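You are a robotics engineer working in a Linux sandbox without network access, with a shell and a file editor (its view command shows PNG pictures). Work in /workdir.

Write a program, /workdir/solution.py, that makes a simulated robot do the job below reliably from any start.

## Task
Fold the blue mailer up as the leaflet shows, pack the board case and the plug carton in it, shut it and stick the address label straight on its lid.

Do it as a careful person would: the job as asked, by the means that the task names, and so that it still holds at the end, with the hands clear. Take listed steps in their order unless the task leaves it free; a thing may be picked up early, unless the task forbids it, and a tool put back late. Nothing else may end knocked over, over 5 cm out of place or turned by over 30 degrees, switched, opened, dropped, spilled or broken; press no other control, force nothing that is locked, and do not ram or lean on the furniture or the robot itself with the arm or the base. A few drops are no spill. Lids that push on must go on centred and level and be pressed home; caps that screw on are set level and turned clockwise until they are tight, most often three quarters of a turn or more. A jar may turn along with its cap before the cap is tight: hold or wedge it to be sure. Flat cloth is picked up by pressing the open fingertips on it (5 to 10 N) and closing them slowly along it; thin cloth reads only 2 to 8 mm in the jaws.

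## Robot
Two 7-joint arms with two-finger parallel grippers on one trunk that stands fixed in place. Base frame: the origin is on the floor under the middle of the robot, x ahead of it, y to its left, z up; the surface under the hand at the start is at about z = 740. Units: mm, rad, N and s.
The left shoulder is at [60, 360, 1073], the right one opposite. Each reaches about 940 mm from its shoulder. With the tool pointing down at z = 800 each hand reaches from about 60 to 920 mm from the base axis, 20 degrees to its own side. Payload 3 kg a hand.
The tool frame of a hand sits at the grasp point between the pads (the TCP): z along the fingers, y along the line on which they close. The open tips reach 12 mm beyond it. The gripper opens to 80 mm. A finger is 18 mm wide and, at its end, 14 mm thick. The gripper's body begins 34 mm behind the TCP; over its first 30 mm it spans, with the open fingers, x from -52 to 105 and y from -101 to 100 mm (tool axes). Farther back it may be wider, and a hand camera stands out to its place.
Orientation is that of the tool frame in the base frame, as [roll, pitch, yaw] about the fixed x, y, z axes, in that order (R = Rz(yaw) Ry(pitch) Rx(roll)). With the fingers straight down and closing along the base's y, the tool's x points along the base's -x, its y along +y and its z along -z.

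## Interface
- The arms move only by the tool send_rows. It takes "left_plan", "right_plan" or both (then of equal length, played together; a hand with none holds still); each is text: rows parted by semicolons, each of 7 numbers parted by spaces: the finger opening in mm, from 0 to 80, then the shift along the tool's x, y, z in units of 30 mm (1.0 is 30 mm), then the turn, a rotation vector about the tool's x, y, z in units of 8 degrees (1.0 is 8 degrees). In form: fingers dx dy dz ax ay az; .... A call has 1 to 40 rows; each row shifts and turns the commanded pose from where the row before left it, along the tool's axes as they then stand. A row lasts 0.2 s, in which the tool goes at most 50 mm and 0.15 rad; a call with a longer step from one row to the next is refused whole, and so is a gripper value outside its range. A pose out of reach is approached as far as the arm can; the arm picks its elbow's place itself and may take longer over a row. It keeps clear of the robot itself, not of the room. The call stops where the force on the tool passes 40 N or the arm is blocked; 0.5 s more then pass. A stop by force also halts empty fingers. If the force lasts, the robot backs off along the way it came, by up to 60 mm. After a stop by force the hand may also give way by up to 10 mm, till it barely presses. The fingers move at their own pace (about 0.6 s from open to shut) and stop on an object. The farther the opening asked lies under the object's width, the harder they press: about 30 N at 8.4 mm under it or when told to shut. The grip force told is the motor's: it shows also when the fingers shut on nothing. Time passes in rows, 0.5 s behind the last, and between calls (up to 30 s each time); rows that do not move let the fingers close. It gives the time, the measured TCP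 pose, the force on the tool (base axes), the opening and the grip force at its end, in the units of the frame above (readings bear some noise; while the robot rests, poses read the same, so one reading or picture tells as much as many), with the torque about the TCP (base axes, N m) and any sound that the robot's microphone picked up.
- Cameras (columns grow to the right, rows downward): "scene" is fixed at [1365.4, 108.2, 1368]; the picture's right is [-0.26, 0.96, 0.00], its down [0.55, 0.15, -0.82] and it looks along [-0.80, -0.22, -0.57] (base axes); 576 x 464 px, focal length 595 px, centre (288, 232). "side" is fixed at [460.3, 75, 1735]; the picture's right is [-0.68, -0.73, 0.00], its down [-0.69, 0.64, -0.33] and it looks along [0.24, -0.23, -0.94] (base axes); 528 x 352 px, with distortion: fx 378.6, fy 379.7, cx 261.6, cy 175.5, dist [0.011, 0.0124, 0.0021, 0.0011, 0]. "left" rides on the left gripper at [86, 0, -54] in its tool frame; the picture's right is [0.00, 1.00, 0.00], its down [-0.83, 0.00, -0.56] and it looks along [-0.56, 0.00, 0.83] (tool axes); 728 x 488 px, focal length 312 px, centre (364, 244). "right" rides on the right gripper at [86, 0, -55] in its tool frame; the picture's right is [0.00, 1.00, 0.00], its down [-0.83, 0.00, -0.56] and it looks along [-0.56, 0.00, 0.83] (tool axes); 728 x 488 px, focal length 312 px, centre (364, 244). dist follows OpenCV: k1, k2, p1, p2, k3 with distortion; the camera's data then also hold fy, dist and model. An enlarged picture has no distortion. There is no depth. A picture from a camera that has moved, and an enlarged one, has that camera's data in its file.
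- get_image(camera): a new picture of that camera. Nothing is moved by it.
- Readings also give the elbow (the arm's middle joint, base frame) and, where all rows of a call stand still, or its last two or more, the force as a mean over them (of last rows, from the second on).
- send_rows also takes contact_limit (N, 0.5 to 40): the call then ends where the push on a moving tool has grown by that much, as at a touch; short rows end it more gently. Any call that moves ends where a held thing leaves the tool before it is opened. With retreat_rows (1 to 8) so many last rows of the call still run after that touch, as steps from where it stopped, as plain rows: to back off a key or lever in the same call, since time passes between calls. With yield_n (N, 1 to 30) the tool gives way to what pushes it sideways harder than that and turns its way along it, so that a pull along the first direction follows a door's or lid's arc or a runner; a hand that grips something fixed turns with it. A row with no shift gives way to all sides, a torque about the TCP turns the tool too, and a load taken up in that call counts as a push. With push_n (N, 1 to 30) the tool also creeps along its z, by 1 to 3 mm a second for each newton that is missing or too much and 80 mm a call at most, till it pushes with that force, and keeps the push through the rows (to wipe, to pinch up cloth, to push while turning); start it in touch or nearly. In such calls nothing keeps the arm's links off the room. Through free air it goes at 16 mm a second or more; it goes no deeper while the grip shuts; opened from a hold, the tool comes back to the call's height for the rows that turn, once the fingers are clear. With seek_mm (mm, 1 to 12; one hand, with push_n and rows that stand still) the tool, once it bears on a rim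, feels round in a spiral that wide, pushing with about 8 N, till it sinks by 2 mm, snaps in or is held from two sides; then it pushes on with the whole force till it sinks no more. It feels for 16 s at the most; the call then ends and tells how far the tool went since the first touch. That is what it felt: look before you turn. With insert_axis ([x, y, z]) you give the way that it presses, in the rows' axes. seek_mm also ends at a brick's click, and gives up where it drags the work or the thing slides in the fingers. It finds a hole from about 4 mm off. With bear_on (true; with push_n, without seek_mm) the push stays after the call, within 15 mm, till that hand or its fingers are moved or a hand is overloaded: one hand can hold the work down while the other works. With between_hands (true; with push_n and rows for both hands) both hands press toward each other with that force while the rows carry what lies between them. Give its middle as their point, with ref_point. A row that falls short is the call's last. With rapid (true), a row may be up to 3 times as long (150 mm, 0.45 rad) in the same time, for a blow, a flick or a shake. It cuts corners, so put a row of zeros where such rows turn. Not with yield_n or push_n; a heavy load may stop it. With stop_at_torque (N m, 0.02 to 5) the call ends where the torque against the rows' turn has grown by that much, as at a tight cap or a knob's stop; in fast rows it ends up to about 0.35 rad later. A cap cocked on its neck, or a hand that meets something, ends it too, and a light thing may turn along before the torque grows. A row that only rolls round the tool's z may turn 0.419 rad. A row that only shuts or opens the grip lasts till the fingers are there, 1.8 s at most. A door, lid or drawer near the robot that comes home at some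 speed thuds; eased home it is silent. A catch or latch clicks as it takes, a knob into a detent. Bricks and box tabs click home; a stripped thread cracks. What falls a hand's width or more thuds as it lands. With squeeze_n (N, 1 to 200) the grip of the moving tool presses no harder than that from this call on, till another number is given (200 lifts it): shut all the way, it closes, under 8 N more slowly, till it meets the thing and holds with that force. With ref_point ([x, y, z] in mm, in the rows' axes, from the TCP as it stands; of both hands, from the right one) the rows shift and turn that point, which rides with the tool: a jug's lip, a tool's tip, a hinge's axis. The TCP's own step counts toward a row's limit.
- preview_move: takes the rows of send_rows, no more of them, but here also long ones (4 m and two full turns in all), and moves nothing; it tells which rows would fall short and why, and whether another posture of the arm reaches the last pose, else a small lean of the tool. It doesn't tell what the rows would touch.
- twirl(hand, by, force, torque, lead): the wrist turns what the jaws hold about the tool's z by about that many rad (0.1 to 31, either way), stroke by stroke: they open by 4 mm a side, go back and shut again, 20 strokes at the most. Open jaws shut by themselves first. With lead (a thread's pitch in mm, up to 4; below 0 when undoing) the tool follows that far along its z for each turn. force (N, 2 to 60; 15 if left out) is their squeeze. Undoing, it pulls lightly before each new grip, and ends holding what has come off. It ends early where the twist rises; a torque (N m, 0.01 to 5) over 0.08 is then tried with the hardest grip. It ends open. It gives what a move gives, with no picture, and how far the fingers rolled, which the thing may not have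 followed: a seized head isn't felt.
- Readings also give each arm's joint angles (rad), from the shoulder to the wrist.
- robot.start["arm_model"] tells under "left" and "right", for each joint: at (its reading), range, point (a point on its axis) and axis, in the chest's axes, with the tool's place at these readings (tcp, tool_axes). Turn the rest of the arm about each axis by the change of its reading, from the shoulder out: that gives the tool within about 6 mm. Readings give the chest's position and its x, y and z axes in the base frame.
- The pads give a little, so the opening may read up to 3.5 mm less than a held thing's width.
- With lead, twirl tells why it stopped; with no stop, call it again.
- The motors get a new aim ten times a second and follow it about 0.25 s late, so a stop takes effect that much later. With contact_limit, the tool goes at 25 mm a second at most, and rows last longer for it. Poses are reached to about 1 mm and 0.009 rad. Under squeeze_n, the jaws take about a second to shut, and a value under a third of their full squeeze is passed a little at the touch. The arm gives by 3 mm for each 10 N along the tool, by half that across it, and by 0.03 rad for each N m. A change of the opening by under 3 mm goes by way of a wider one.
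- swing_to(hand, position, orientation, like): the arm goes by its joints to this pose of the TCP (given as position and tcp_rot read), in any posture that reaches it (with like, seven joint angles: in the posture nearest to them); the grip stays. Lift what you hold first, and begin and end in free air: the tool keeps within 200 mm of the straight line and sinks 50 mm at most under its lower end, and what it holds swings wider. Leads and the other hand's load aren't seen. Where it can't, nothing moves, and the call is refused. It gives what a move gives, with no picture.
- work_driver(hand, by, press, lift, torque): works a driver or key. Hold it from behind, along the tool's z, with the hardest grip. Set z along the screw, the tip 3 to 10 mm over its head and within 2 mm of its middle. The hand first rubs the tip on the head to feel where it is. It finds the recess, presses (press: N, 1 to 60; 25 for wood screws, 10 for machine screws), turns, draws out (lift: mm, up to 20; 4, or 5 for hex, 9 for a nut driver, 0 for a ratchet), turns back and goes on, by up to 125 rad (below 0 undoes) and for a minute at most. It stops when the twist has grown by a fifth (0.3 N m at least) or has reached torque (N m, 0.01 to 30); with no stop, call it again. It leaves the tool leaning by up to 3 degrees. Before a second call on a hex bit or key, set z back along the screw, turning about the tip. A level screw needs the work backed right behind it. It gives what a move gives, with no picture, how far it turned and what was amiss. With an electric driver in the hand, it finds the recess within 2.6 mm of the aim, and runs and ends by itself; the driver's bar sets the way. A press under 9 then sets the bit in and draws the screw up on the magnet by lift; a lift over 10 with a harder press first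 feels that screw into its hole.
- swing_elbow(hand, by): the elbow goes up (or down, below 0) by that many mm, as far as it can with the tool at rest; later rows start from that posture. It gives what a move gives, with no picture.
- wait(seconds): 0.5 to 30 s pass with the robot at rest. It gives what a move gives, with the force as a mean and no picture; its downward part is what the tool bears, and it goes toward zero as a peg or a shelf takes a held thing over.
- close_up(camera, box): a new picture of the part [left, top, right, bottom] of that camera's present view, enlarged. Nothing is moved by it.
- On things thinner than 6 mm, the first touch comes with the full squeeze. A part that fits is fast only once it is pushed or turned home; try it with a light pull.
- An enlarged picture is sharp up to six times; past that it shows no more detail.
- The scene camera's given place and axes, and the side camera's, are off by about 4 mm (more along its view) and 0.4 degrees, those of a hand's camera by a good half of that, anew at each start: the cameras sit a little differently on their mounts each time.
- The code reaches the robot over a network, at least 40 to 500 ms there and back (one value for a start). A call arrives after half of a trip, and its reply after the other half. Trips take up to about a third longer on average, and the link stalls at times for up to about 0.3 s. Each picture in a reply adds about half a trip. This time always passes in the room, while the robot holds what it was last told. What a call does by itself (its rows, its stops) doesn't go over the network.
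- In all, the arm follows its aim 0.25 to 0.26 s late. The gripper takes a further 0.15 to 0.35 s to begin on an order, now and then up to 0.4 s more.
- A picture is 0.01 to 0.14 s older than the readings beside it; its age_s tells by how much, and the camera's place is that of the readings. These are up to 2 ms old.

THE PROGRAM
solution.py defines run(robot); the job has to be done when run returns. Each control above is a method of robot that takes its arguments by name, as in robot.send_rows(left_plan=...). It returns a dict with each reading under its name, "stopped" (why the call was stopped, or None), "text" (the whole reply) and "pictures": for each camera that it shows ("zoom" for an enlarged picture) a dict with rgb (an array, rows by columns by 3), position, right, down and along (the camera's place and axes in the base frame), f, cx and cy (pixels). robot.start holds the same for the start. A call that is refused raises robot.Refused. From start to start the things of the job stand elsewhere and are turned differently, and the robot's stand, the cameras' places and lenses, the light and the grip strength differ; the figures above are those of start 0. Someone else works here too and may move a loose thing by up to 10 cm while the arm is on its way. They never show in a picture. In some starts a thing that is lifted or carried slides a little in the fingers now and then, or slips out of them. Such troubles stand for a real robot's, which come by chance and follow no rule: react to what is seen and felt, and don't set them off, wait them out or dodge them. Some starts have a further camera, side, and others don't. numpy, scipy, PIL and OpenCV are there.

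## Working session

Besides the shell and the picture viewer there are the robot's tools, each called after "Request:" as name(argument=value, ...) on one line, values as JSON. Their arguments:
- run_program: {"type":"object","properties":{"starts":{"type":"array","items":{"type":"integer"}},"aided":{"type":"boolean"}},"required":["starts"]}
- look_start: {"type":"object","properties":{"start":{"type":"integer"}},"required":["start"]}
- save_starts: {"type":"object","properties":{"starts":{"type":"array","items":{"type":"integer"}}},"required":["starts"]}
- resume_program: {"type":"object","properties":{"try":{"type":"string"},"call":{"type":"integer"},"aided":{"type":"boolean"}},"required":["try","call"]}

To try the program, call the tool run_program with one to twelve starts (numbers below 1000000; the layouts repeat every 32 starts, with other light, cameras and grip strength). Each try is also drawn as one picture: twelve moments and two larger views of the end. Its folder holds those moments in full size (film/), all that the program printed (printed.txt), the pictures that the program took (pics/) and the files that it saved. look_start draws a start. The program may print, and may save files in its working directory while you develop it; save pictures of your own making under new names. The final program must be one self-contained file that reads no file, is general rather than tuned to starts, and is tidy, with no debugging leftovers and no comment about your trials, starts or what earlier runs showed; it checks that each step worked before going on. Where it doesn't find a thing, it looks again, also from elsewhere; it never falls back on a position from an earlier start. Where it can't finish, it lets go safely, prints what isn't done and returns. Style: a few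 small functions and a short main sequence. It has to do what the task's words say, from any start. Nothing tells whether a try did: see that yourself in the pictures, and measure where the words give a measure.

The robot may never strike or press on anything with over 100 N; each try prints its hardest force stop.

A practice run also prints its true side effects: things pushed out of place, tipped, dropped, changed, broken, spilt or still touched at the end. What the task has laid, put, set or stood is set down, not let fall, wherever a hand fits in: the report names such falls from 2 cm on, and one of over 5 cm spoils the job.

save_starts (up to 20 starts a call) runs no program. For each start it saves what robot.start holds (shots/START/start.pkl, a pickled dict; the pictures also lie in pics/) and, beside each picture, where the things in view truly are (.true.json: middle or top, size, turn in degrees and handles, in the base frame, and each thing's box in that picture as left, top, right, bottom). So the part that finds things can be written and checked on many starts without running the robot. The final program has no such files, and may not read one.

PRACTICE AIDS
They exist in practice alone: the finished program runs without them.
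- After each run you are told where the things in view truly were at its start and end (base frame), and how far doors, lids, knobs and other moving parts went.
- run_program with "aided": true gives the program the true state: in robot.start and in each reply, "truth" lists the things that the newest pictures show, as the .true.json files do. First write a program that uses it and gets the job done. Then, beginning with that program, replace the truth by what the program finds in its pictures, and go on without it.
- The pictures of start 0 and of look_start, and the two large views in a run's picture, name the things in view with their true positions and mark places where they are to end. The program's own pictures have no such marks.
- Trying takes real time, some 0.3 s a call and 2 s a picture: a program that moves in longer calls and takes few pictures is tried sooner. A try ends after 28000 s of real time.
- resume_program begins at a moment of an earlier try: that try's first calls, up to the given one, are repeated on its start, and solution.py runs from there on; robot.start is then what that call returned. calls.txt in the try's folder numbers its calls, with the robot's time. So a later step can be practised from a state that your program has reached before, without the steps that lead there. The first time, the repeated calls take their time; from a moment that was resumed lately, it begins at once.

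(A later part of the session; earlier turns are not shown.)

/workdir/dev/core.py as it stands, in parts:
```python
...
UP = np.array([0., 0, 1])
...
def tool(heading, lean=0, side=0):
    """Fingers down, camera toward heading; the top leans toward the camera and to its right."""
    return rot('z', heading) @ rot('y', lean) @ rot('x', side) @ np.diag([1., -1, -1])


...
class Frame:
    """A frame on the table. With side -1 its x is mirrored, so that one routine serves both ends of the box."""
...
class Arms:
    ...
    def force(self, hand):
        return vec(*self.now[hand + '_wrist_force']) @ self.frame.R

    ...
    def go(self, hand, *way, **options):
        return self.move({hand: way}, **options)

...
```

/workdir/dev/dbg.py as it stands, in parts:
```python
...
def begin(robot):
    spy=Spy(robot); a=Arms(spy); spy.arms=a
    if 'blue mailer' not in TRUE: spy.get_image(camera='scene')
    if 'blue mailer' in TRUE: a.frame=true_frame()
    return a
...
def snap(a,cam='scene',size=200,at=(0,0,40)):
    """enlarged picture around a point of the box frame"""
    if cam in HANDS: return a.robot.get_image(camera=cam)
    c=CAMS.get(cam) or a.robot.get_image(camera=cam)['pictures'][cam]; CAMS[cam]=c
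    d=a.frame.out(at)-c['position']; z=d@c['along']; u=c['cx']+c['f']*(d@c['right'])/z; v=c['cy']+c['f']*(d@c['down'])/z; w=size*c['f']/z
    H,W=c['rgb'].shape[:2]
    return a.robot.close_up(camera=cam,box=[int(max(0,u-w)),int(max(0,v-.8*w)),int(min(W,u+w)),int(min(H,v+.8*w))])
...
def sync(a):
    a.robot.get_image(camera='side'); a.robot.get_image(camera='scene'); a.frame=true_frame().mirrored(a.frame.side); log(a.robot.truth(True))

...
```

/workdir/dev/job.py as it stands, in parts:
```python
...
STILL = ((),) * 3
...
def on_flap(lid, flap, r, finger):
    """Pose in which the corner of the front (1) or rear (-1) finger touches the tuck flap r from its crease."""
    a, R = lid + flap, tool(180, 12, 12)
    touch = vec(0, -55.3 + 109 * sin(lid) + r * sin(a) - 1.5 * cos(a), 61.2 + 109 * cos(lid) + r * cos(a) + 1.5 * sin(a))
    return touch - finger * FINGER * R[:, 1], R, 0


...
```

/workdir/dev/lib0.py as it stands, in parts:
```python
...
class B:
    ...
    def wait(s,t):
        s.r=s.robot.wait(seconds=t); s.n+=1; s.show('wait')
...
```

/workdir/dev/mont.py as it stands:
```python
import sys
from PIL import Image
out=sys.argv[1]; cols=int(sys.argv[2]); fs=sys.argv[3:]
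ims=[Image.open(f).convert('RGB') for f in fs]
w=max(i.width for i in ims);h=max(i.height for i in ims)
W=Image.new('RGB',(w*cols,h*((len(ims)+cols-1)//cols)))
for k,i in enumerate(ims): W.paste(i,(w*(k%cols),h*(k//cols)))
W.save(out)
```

View /workdir/dev/a.png

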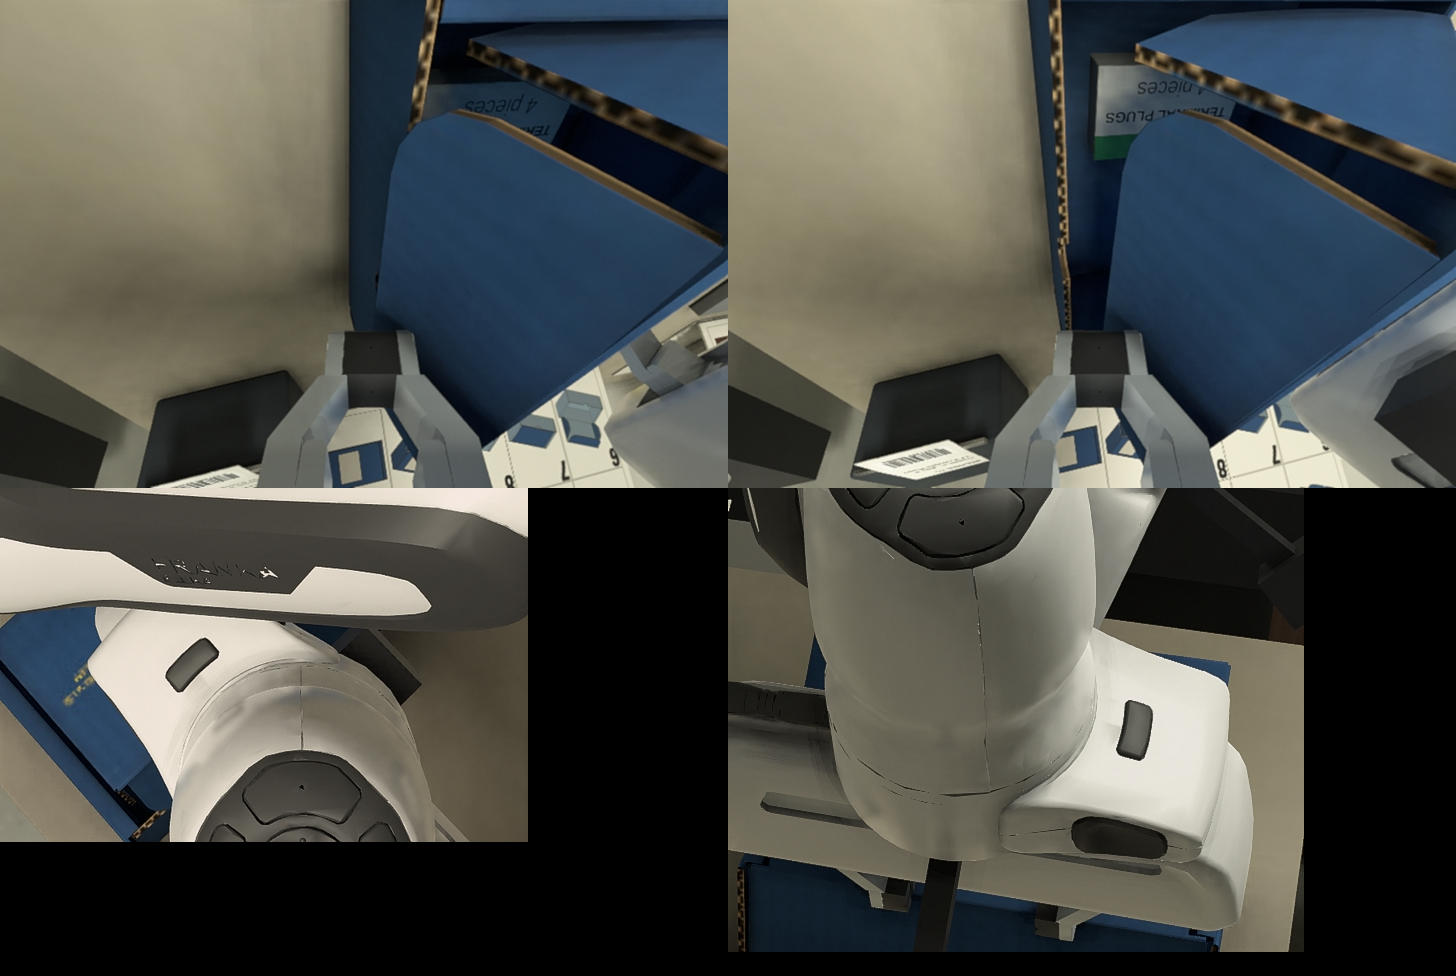

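```bash
cd /workdir && cat > dev/e3.py <<'E'
def run(robot):
    a=arms=begin(robot); a.frame=Frame((590,-2,740),90,-1); worker='left'; holder='right'
    a.aim['left']=(*a.aim['left'][:2],0)
    a.aim['right']=(a.aim['right'][0]-3*UP,*a.aim['right'][1:])
    a.go('right',*STILL)
    for lid,flap in((64,93),(54,100),(51,111),(58,111),(64,111),(68,109)):
        a.go('left',on_flap(lid,flap,39,-1),*STILL,step=5)
    snap(a,'left')
    arms.go(worker, ((0, 85, 70),), *STILL,step=5)
    snap(a,'left')
    arms.go(holder, ((0, -65, 110),), ((130, -60, 130),tool(-45,28)),((230, -40, 150),))
    arms.go(worker, ((0, 80, 125),), ((0, 30, 125), tool(180, 12)), *STILL, step=10)
    for z in (100,90, 80, 70, 64, 60, 57,54):
        arms.go(worker, ((0, 34, z),), *STILL, step=5)
        if arms.force(worker)[2] > 20:
            break
    arms.go(worker, ((0, 34, 100),),*STILL)
    snap(a,'left')
    a.robot.wait(seconds=5)
    arms.go(worker, ((-200, 0, 150),))
    sync(a); snap(a,size=140);snap(a,'side',size=140)
E
./mk e3
```

```text
(no output)
```

Request:
resume_program(try="048_start0", call=322, aided=true)

```text
start 0: the program ran to its end; ended at 795 s after 30 calls; force stops 0; side effects: none; picture: runs/050_start0/film.png
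truly, at the start (base frame, mm): blue mailer middle [619.0, -42.0, 741.0], turned -171.0 degrees; board case middle [910.0, -261.0, 748.0], turned 99.0 degrees; blue mailer inside top [619.0, -46.0, 743.0], turned -171.0 degrees; plug carton middle [837.0, -142.0, 748.0], turned -177.0 degrees; address label middle [420.0, -212.0, 815.0], turned -172.0 degrees; label feeder middle [425.0, -253.0, 777.0], turned -172.0 degrees; blue mailer right lid wing middle [542.0, -227.0, 741.0], turned to 0.0 degrees (shut 90.0, open 0.0); blue mailer right back ear middle [518.0, -143.0, 741.0], turned to 0.0 degrees (shut 90.0, open 0.0); blue mailer lid middle [644.0, -211.0, 741.0], turned to -0.0 degrees (shut 90.0, open 0.0); blue mailer tuck flap middle [656.0, -291.0, 741.0], turned to -0.0 degrees (shut 90.0, open 0.0); leaflet middle [695.0, -433.0, 873.0], turned 180.0 degrees; blue mailer right wall top middle [465.0, -66.0, 741.0], turned to 0.0 degrees (shut 90.0, open 0.0); blue mailer right inner wall middle [433.0, -71.0, 741.0], turned to 0.0 degrees (shut 90.0, open 0.0); blue mailer back wall middle [632.0, -128.0, 741.0], turned to -0.0 degrees (shut 90.0, open 0.0); blue mailer right outer wall middle [497.0, -61.0, 741.0], turned to -0.0 degrees (shut 90.0, open 0.0); blue mailer front wall middle [606.0, 42.0, 741.0], turned to 0.0 degrees (shut 90.0, open 0.0)
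truly, at the end (base frame, mm): blue mailer middle [590.0, -2.0, 741.0], turned -90.0 degrees; board case middle [837.0, -252.0, 748.0], turned 106.0 degrees; address label middle [420.0, -212.0, 815.0], turned -172.0 degrees; blue mailer left wall top middle [590.0, 88.0, 801.0], turned to 87.0 degrees (shut 90.0, open 0.0); blue mailer left outer wall middle [590.0, 91.0, 771.0], turned to 89.5 degrees (shut 90.0, open 0.0); blue mailer left lid wing middle [591.0, 79.0, 777.0], turned to 91.3 degrees (shut 90.0, open 0.0); blue mailer left inner wall middle [590.0, 84.0, 772.0], turned to 92.3 degrees (shut 90.0, open 0.0); blue mailer left front ear middle [558.0, 88.0, 770.0], turned to 89.5 degrees (shut 90.0, open 0.0); blue mailer right wall top middle [590.0, -92.0, 800.0], turned to 91.4 degrees (shut 90.0, open 0.0); blue mailer right outer wall middle [590.0, -96.0, 771.0], turned to 89.5 degrees (shut 90.0, open 0.0); blue mailer right inner wall middle [590.0, -88.0, 771.0], turned to 87.9 degrees (shut 90.0, open 0.0); blue mailer right lid wing middle [591.0, -79.0, 777.0], turned to 102.9 degrees (shut 90.0, open 0.0); blue mailer right front ear middle [559.0, -92.0, 770.0], turned to 89.5 degrees (shut 90.0, open 0.0); leaflet middle [695.0, -436.0, 873.0], turned 179.0 degrees; blue mailer lid middle [591.0, -2.0, 798.0], turned to 91.6 degrees (shut 90.0, open 0.0); label feeder middle [425.0, -253.0, 777.0], turned -172.0 degrees
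truly, parts that move: blue mailer right lid wing turns from 90 (shut) to 0 (open) degrees: 0 at the start, 0 to 103 on the way, 102.9 at the end; blue mailer right back ear turns from 90 (shut) to 0 (open) degrees: 0 at the start, 0 to 0 on the way, 0 at the end; blue mailer lid turns from 90 (shut) to 0 (open) degrees: -0 at the start, -0 to 91.6 on the way, 91.6 at the end; blue mailer tuck flap turns from 90 (shut) to 0 (open) degrees: -0 at the start, -0 to 112 on the way, 87.9 at the end; blue mailer right wall top turns from 90 (shut) to 0 (open) degrees: 0 at the start, 0 to 91.5 on the way, 91.4 at the end; blue mailer right inner wall turns from 90 (shut) to 0 (open) degrees: 0 at the start, 0 to 87.9 on the way, 87.9 at the end; blue mailer back wall turns from 90 (shut) to 0 (open) degrees: -0 at the start, -0 to 91.3 on the way, 90.8 at the end; blue mailer right outer wall turns from 90 (shut) to 0 (open) degrees: -0 at the start, -0 to 89.7 on the way, 89.5 at the end
```

```bash
cd /workdir && ./lg 170 | grep -v get_image; cd runs/050_start0/pics; python3 ../../../dev/mont.py /workdir/dev/a.png 2 $(ls *left.png | tail -3 | head -2) $(ls *zoom.png | tail -2)
```

```text
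#1 t747 fl[-1 4 1] R[-1.6 -58.9 60.4] g50 f[-0.1 -2.6 15. ] B=91 F=91 Il=92 L=68 Ol=90 Or=90 T=85 Tl=87 Tr=92 L[420,-212,815]/8/0 M[591,-2,742]/90/0 C[837,-252,748]/-74/0
#2 t748 L[0.6 73.3 69.9] g0 f[-0.5 3.9 0.6] fr[-1 -3 15] L=66 T=89  
#3 t750 L[0.8 63.6 87.1] g0 f[-3. 3.6 0.8] fr[-1 -5 16] L=56 T=100 M[591,-2,741]/90/0  
#4 t752 L[0.9 55.1 90.2] g0 f[-1.7 4.3 0.4] fr[-1 -6 16] L=52 T=112 M[590,-2,741]/90/0  
#5 t754 L[1. 58.9 78. ] g0 f[1.4 2.9 0. ] fr[-1 -5 15] L=60  
#6 t756 L[0.9 61.4 67.5] g0 f[-1.5 9.4 2.8] fr[-2 -8 14] L=66 T=108 M[591,-2,742]/90/1 C[588,38,752]/-1/1  
#7 t758 L[1.1 63.7 60.8] g0 f[-2.4 11.1 3.1] fr[-1 -9 12] L=71 T=104 M[591,-2,743]/90/1  
#9 t761 L[0.9 82.6 70.2] g0 f[-0.3 -0.1 0. ] fr[0 -3 15] M[591,-2,741]/90/0 C[588,38,751]/-1/0  
#11 t764 R[229.8 -37.1 145.3] g50 f[-0.6 -0.3 -0.5] M[590,-2,741]/90/0 C[587,38,751]/-1/0  
#12 t768 L[1. 27.6 126.8] g0 f[-0.6 -0.3 -0.5]   
#13 t771 L[1. 31. 100.1] g0 f[0.7 0.1 -0.2]   
#14 t773 L[1.1 31.8 90.2] g0 f[0.2 0.5 1.8] L=74 T=102  
#15 t775 L[0. 32.2 79.9] g0 f[-0. -0.2 1.5] L=80 T=98  
#16 t777 L[0.5 32.5 69.6] g0 f[-1.2 -0.3 2.2] L=86 T=94  
#17 t778 L[-0.5 31.6 64.3] g0 f[1.5 0.2 1.9] F=89 L=89 T=91 C[588,38,751]/-1/0  
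#18 t780 L[0. 31.1 60.6] g0 f[-1.8 -0.1 1.9] L=91 T=88  
#19 t781 L[0.2 30.9 60.2] g0 f[-2.5 4.7 7.7]   
#20 t783 L[0.2 30.7 60.1] g0 f[-3.7 4.4 12.5]   
#21 t785 L[-0.5 32.9 100.4] g0 f[0.4 -0.3 0.4]   
#23  wait  
#24 t793 L[-198.7 -0. 150.6] g0 f[0.2 -0.5 -0.4]   
B=91 F=89 Il=92 Ir=88 L=92 Ol=90 Or=90 T=88 Tl=87 Tr=91 efl=90 wl=91 wr=103
#28 snap close_up scene ebl=90
#30 snap close_up side efr=90
```

View /workdir/dev/a.png

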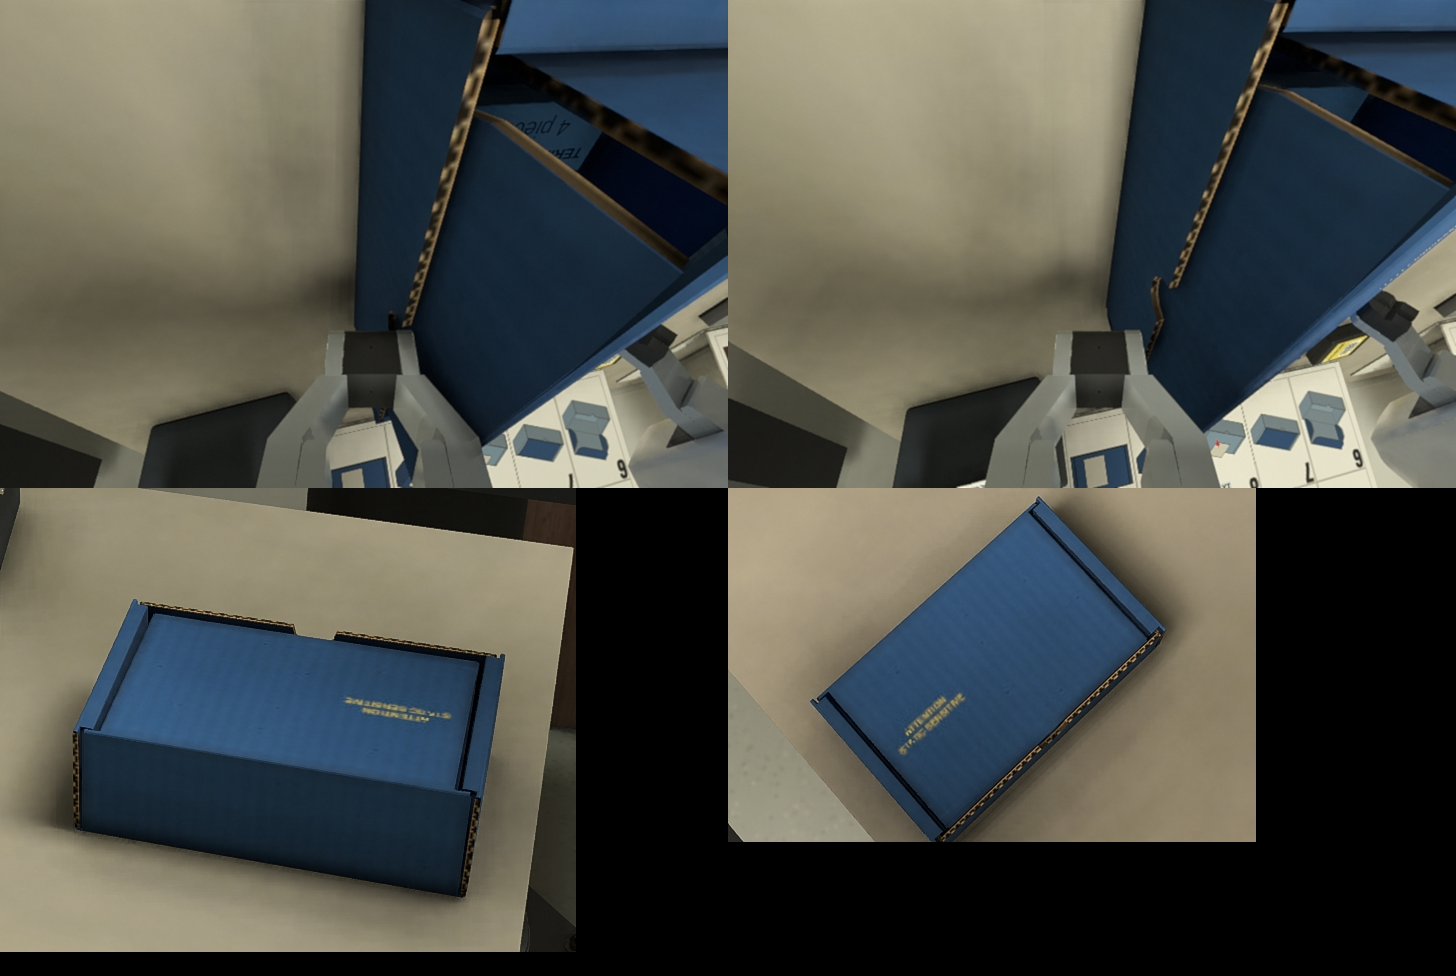

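```bash
cd /workdir && ls dev runs | head -100
```

```text
dev:
a.png
b.png
blank_raw.png
c.png
c1.py
c2.py
c3.py
c4.py
clear.py
core.py
dbg.py
e1.py
e2.py
e3.py
e4.py
job.py
lay.py
lib0.py
model.py
mont.py
scenes0.png
scenes1.png
summ.py

runs:
003_start0
004_start0
005_start0
006_start0
007_start0
008_start0
009_start0
010_start0
011_start0
012_start0
013_start0
014_start0
015_start0
016_start0
017_start0
018_start0
019_start0
020_start0
021_start0
022_start0
023_start0
024_start0
025_start0
026_start0
027_start0
028_start0
029_start0
030_start0
031_start0
032_start0
033_start0
034_start0
035_start0
036_start0
037_start0
038_start0
039_start0
040_start0
041_start0
042_start0
043_start0
044_start0
045_start0
046_start0
047_start0
048_start0
049_start0
050_start0
```

```bash
cd /workdir && cat dev/core.py
```

```text
import re

import numpy as np
from scipy.spatial.transform import Rotation

HANDS = ('left', 'right')
SHOULDER = {'left': np.array([60., 360, 1073]), 'right': np.array([60., -360, 1073])}
TIP = 12.0          # the fingertips reach this far beyond the TCP
FINGER = 14.0       # thickness of a finger
ROWS = 24           # rows sent in one call
UP = np.array([0., 0, 1])
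GIVE = np.array([.2, .2, .3])      # mm that an arm gives for each newton


class Trouble(Exception):
    """A step did not work."""


def vec(*a):
    return np.array(a, float)


def sin(a):
    return np.sin(np.radians(a))


def cos(a):
    return np.cos(np.radians(a))


def rot(axis, a):
    return Rotation.from_euler(axis, a, degrees=True).as_matrix()


def tool(heading, lean=0, side=0):
    """Fingers down, camera toward heading; the top leans toward the camera and to its right."""
    return rot('z', heading) @ rot('y', lean) @ rot('x', side) @ np.diag([1., -1, -1])


def split(hand, p, R):
    """Heading (in the wrist's range, so that it can be interpolated) and tilt of a tool pose."""
    axis = np.cross([0, 0, 1], -R[:, 2])
    tilt = axis / (np.linalg.norm(axis) + 1e-12) * np.arctan2(np.linalg.norm(axis), -R[2, 2])
    x = Rotation.from_rotvec(-tilt).apply(R[:, 0])
    back = SHOULDER[hand] - (p - 220 * R[:, 2])
    low = np.degrees(np.arctan2(back[1], back[0])) % 360 - (225 if hand == 'left' else 135)
    return (np.degrees(np.arctan2(x[1], x[0])) - low) % 360 + low, tilt


class Frame:
    """A frame on the table. With side -1 its x is mirrored, so that one routine serves both ends of the box."""

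    def __init__(self, origin, yaw, side=1):
        self.o, self.yaw, self.side = vec(*origin), yaw, side
        self.R = rot('z', yaw) * vec(side, 1, 1)

    def mirrored(self, side):
        return Frame(self.o, self.yaw, side)

    def tool_out(self, R):
        return self.R @ R * vec(1, self.side, 1)

    def tool_into(self, R):
        return self.R.T @ R * vec(1, self.side, 1)

    def out(self, p):
        return self.o + np.asarray(p, float) @ self.R.T

    def into(self, p):
        return (np.asarray(p, float) - self.o) @ self.R


class Arms:
    """Both arms. A pose is (point midway between the fingertips, orientation, opening) in self.frame."""

    def __init__(self, robot):
        self.robot = robot
        self.frame = Frame((0, 0, 0), 0)
        self.now = robot.start if 'left_position' in robot.start else robot.wait(seconds=0.5)
        self.aim = {h: (*self.measured(h), self.now[h + '_grip_width']) for h in HANDS}

    def measured(self, hand):
        R = Rotation.from_euler('xyz', self.now[hand + '_tcp_rot']).as_matrix()
        return vec(*self.now[hand + '_position']) + TIP * R[:, 2], R

    def tip(self, hand):
        return self.frame.into(self.measured(hand)[0])

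    def goal(self, hand):
        return self.frame.into(self.aim[hand][0])

    def facing(self, hand):
        return self.frame.tool_into(self.aim[hand][1])

    def force(self, hand):
        return vec(*self.now[hand + '_wrist_force']) @ self.frame.R

    def width(self, hand):
        return self.now[hand + '_grip_width']

    def absolute(self, hand, way):
        """The way's poses in the base frame; what a pose leaves out stays as it was."""
        poses = [self.aim[hand]]
        for p, R, g in ((*w, None, None, None)[:3] for w in way):
            p0, R0, g0 = poses[-1]
            poses.append((p0 if p is None else self.frame.out(p), R0 if R is None else self.frame.tool_out(R),
                          g0 if g is None else g))
        return poses[1:]

    def steps(self, hand, way, step, turn):
        out = []
        for (p0, R0, _), (p, R, g) in zip([self.aim[hand]] + way, way):
            (h0, t0), (h1, t1) = split(hand, p0, R0), split(hand, p, R)
            swing = abs(h1 - h0) + np.degrees(np.linalg.norm(t1 - t0))
            n = int(max(np.linalg.norm(p - p0) / step, swing / turn)) + 1
            for k in np.arange(1, n + 1) / n:
                Q = Rotation.from_rotvec(t0 + k * (t1 - t0)).as_matrix() @ tool(h0 + k * (h1 - h0))
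                out.append((p0 + k * (p - p0), Q, g))
        return out

    def plan(self, hand, poses):
        rows = []
        for (p0, R0, _), (p, R, g) in zip([self.aim[hand]] + poses, poses):
            shift = R0.T @ (p - TIP * R[:, 2] - p0 + TIP * R0[:, 2]) / 30
            turn = Rotation.from_matrix(R0.T @ R).as_rotvec(degrees=True) / 8
            rows.append(' '.join(f'{x:.5f}' for x in (np.clip(g, 0, 80), *shift, *turn)))
        return ';'.join(rows)

    def play(self, ways, step, turn, retries, options):
        poses = {h: self.steps(h, way, step, turn) for h, way in ways.items()}
        n = max(map(len, poses.values()))
        poses = {h: (p + p[-1:] * n)[:n] for h, p in poses.items()}
        for i in range(0, n, ROWS):
            idle = {h: [self.aim[h]] * 3 for h in HANDS if h not in ways}
            rows = {h + '_plan': self.plan(h, p[i:i + ROWS]) for h, p in poses.items()}
            self.now = self.robot.send_rows(**rows, **options)
            self.aim.update({h: p[i:i + ROWS][-1] for h, p in poses.items()})
            stopped = self.now['stopped']
            short = [h for h in HANDS if stopped or h + ' hand out of reach' in self.now['text']]
            for h in short:
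                self.aim[h] = (*self.measured(h), self.aim[h][2])
            row = i + ROWS
            if stopped:
                for h, way in idle.items():
                    if np.linalg.norm(way[0][0] - self.aim[h][0]) > 1.5:
                        self.play({h: way}, 4, turn, retries - 1, {})
                if 'contact_limit' in options and 'limit at 40' not in stopped:
                    return True
                retries -= .3 if 'left the tool' in stopped else 1
                if retries < 0:
                    raise Trouble('an arm is held up: ' + stopped)
                row, step = i + int((re.findall(r'row (\d+)', stopped) or [1])[0]) - 1, min(step, 10)
            for h in ways:
                self.raise_elbow(h)
            if short and row < n:
                return self.play({h: p[row:] + p[-1:] for h, p in poses.items()}, step, turn, retries, options)
        return False

    def raise_elbow(self, hand):
        """Turning the tool makes the elbow wander sideways; a free hand's elbow is brought back up."""
        p, R = self.aim[hand][:2]
        across = np.cross(p - 222 * R[:, 2] - SHOULDER[hand], UP)
        aside = (self.now[hand + '_elbow'] - SHOULDER[hand]) @ across / np.linalg.norm(across)
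        if abs(aside) > 70 and np.linalg.norm(self.force(hand)) < 5:
            self.now = self.robot.swing_elbow(hand=hand, by=200)

    def move(self, ways, step=40, turn=8, retries=2, **options):
        """Takes each hand through its list of poses; tells whether a touch ended the move.
        A stop by force slackens both arms, so the idle hand takes up its hold again before the move goes on."""
        return self.play({h: self.absolute(h, way) for h, way in ways.items()}, step, turn, retries, options)

    def go(self, hand, *way, **options):
        return self.move({hand: way}, **options)

    def bear(self, hand, force, axes=(1, 1, 1), tries=4, tolerance=2.0):
        """Shifts the hand's aim until it feels that force along the given axes."""
        for _ in range(tries):
            excess = (self.force(hand) - force) * axes
            if np.linalg.norm(excess) < tolerance:
                return True
            self.go(hand, (self.goal(hand) + excess * GIVE,), (), ())
        return False
```

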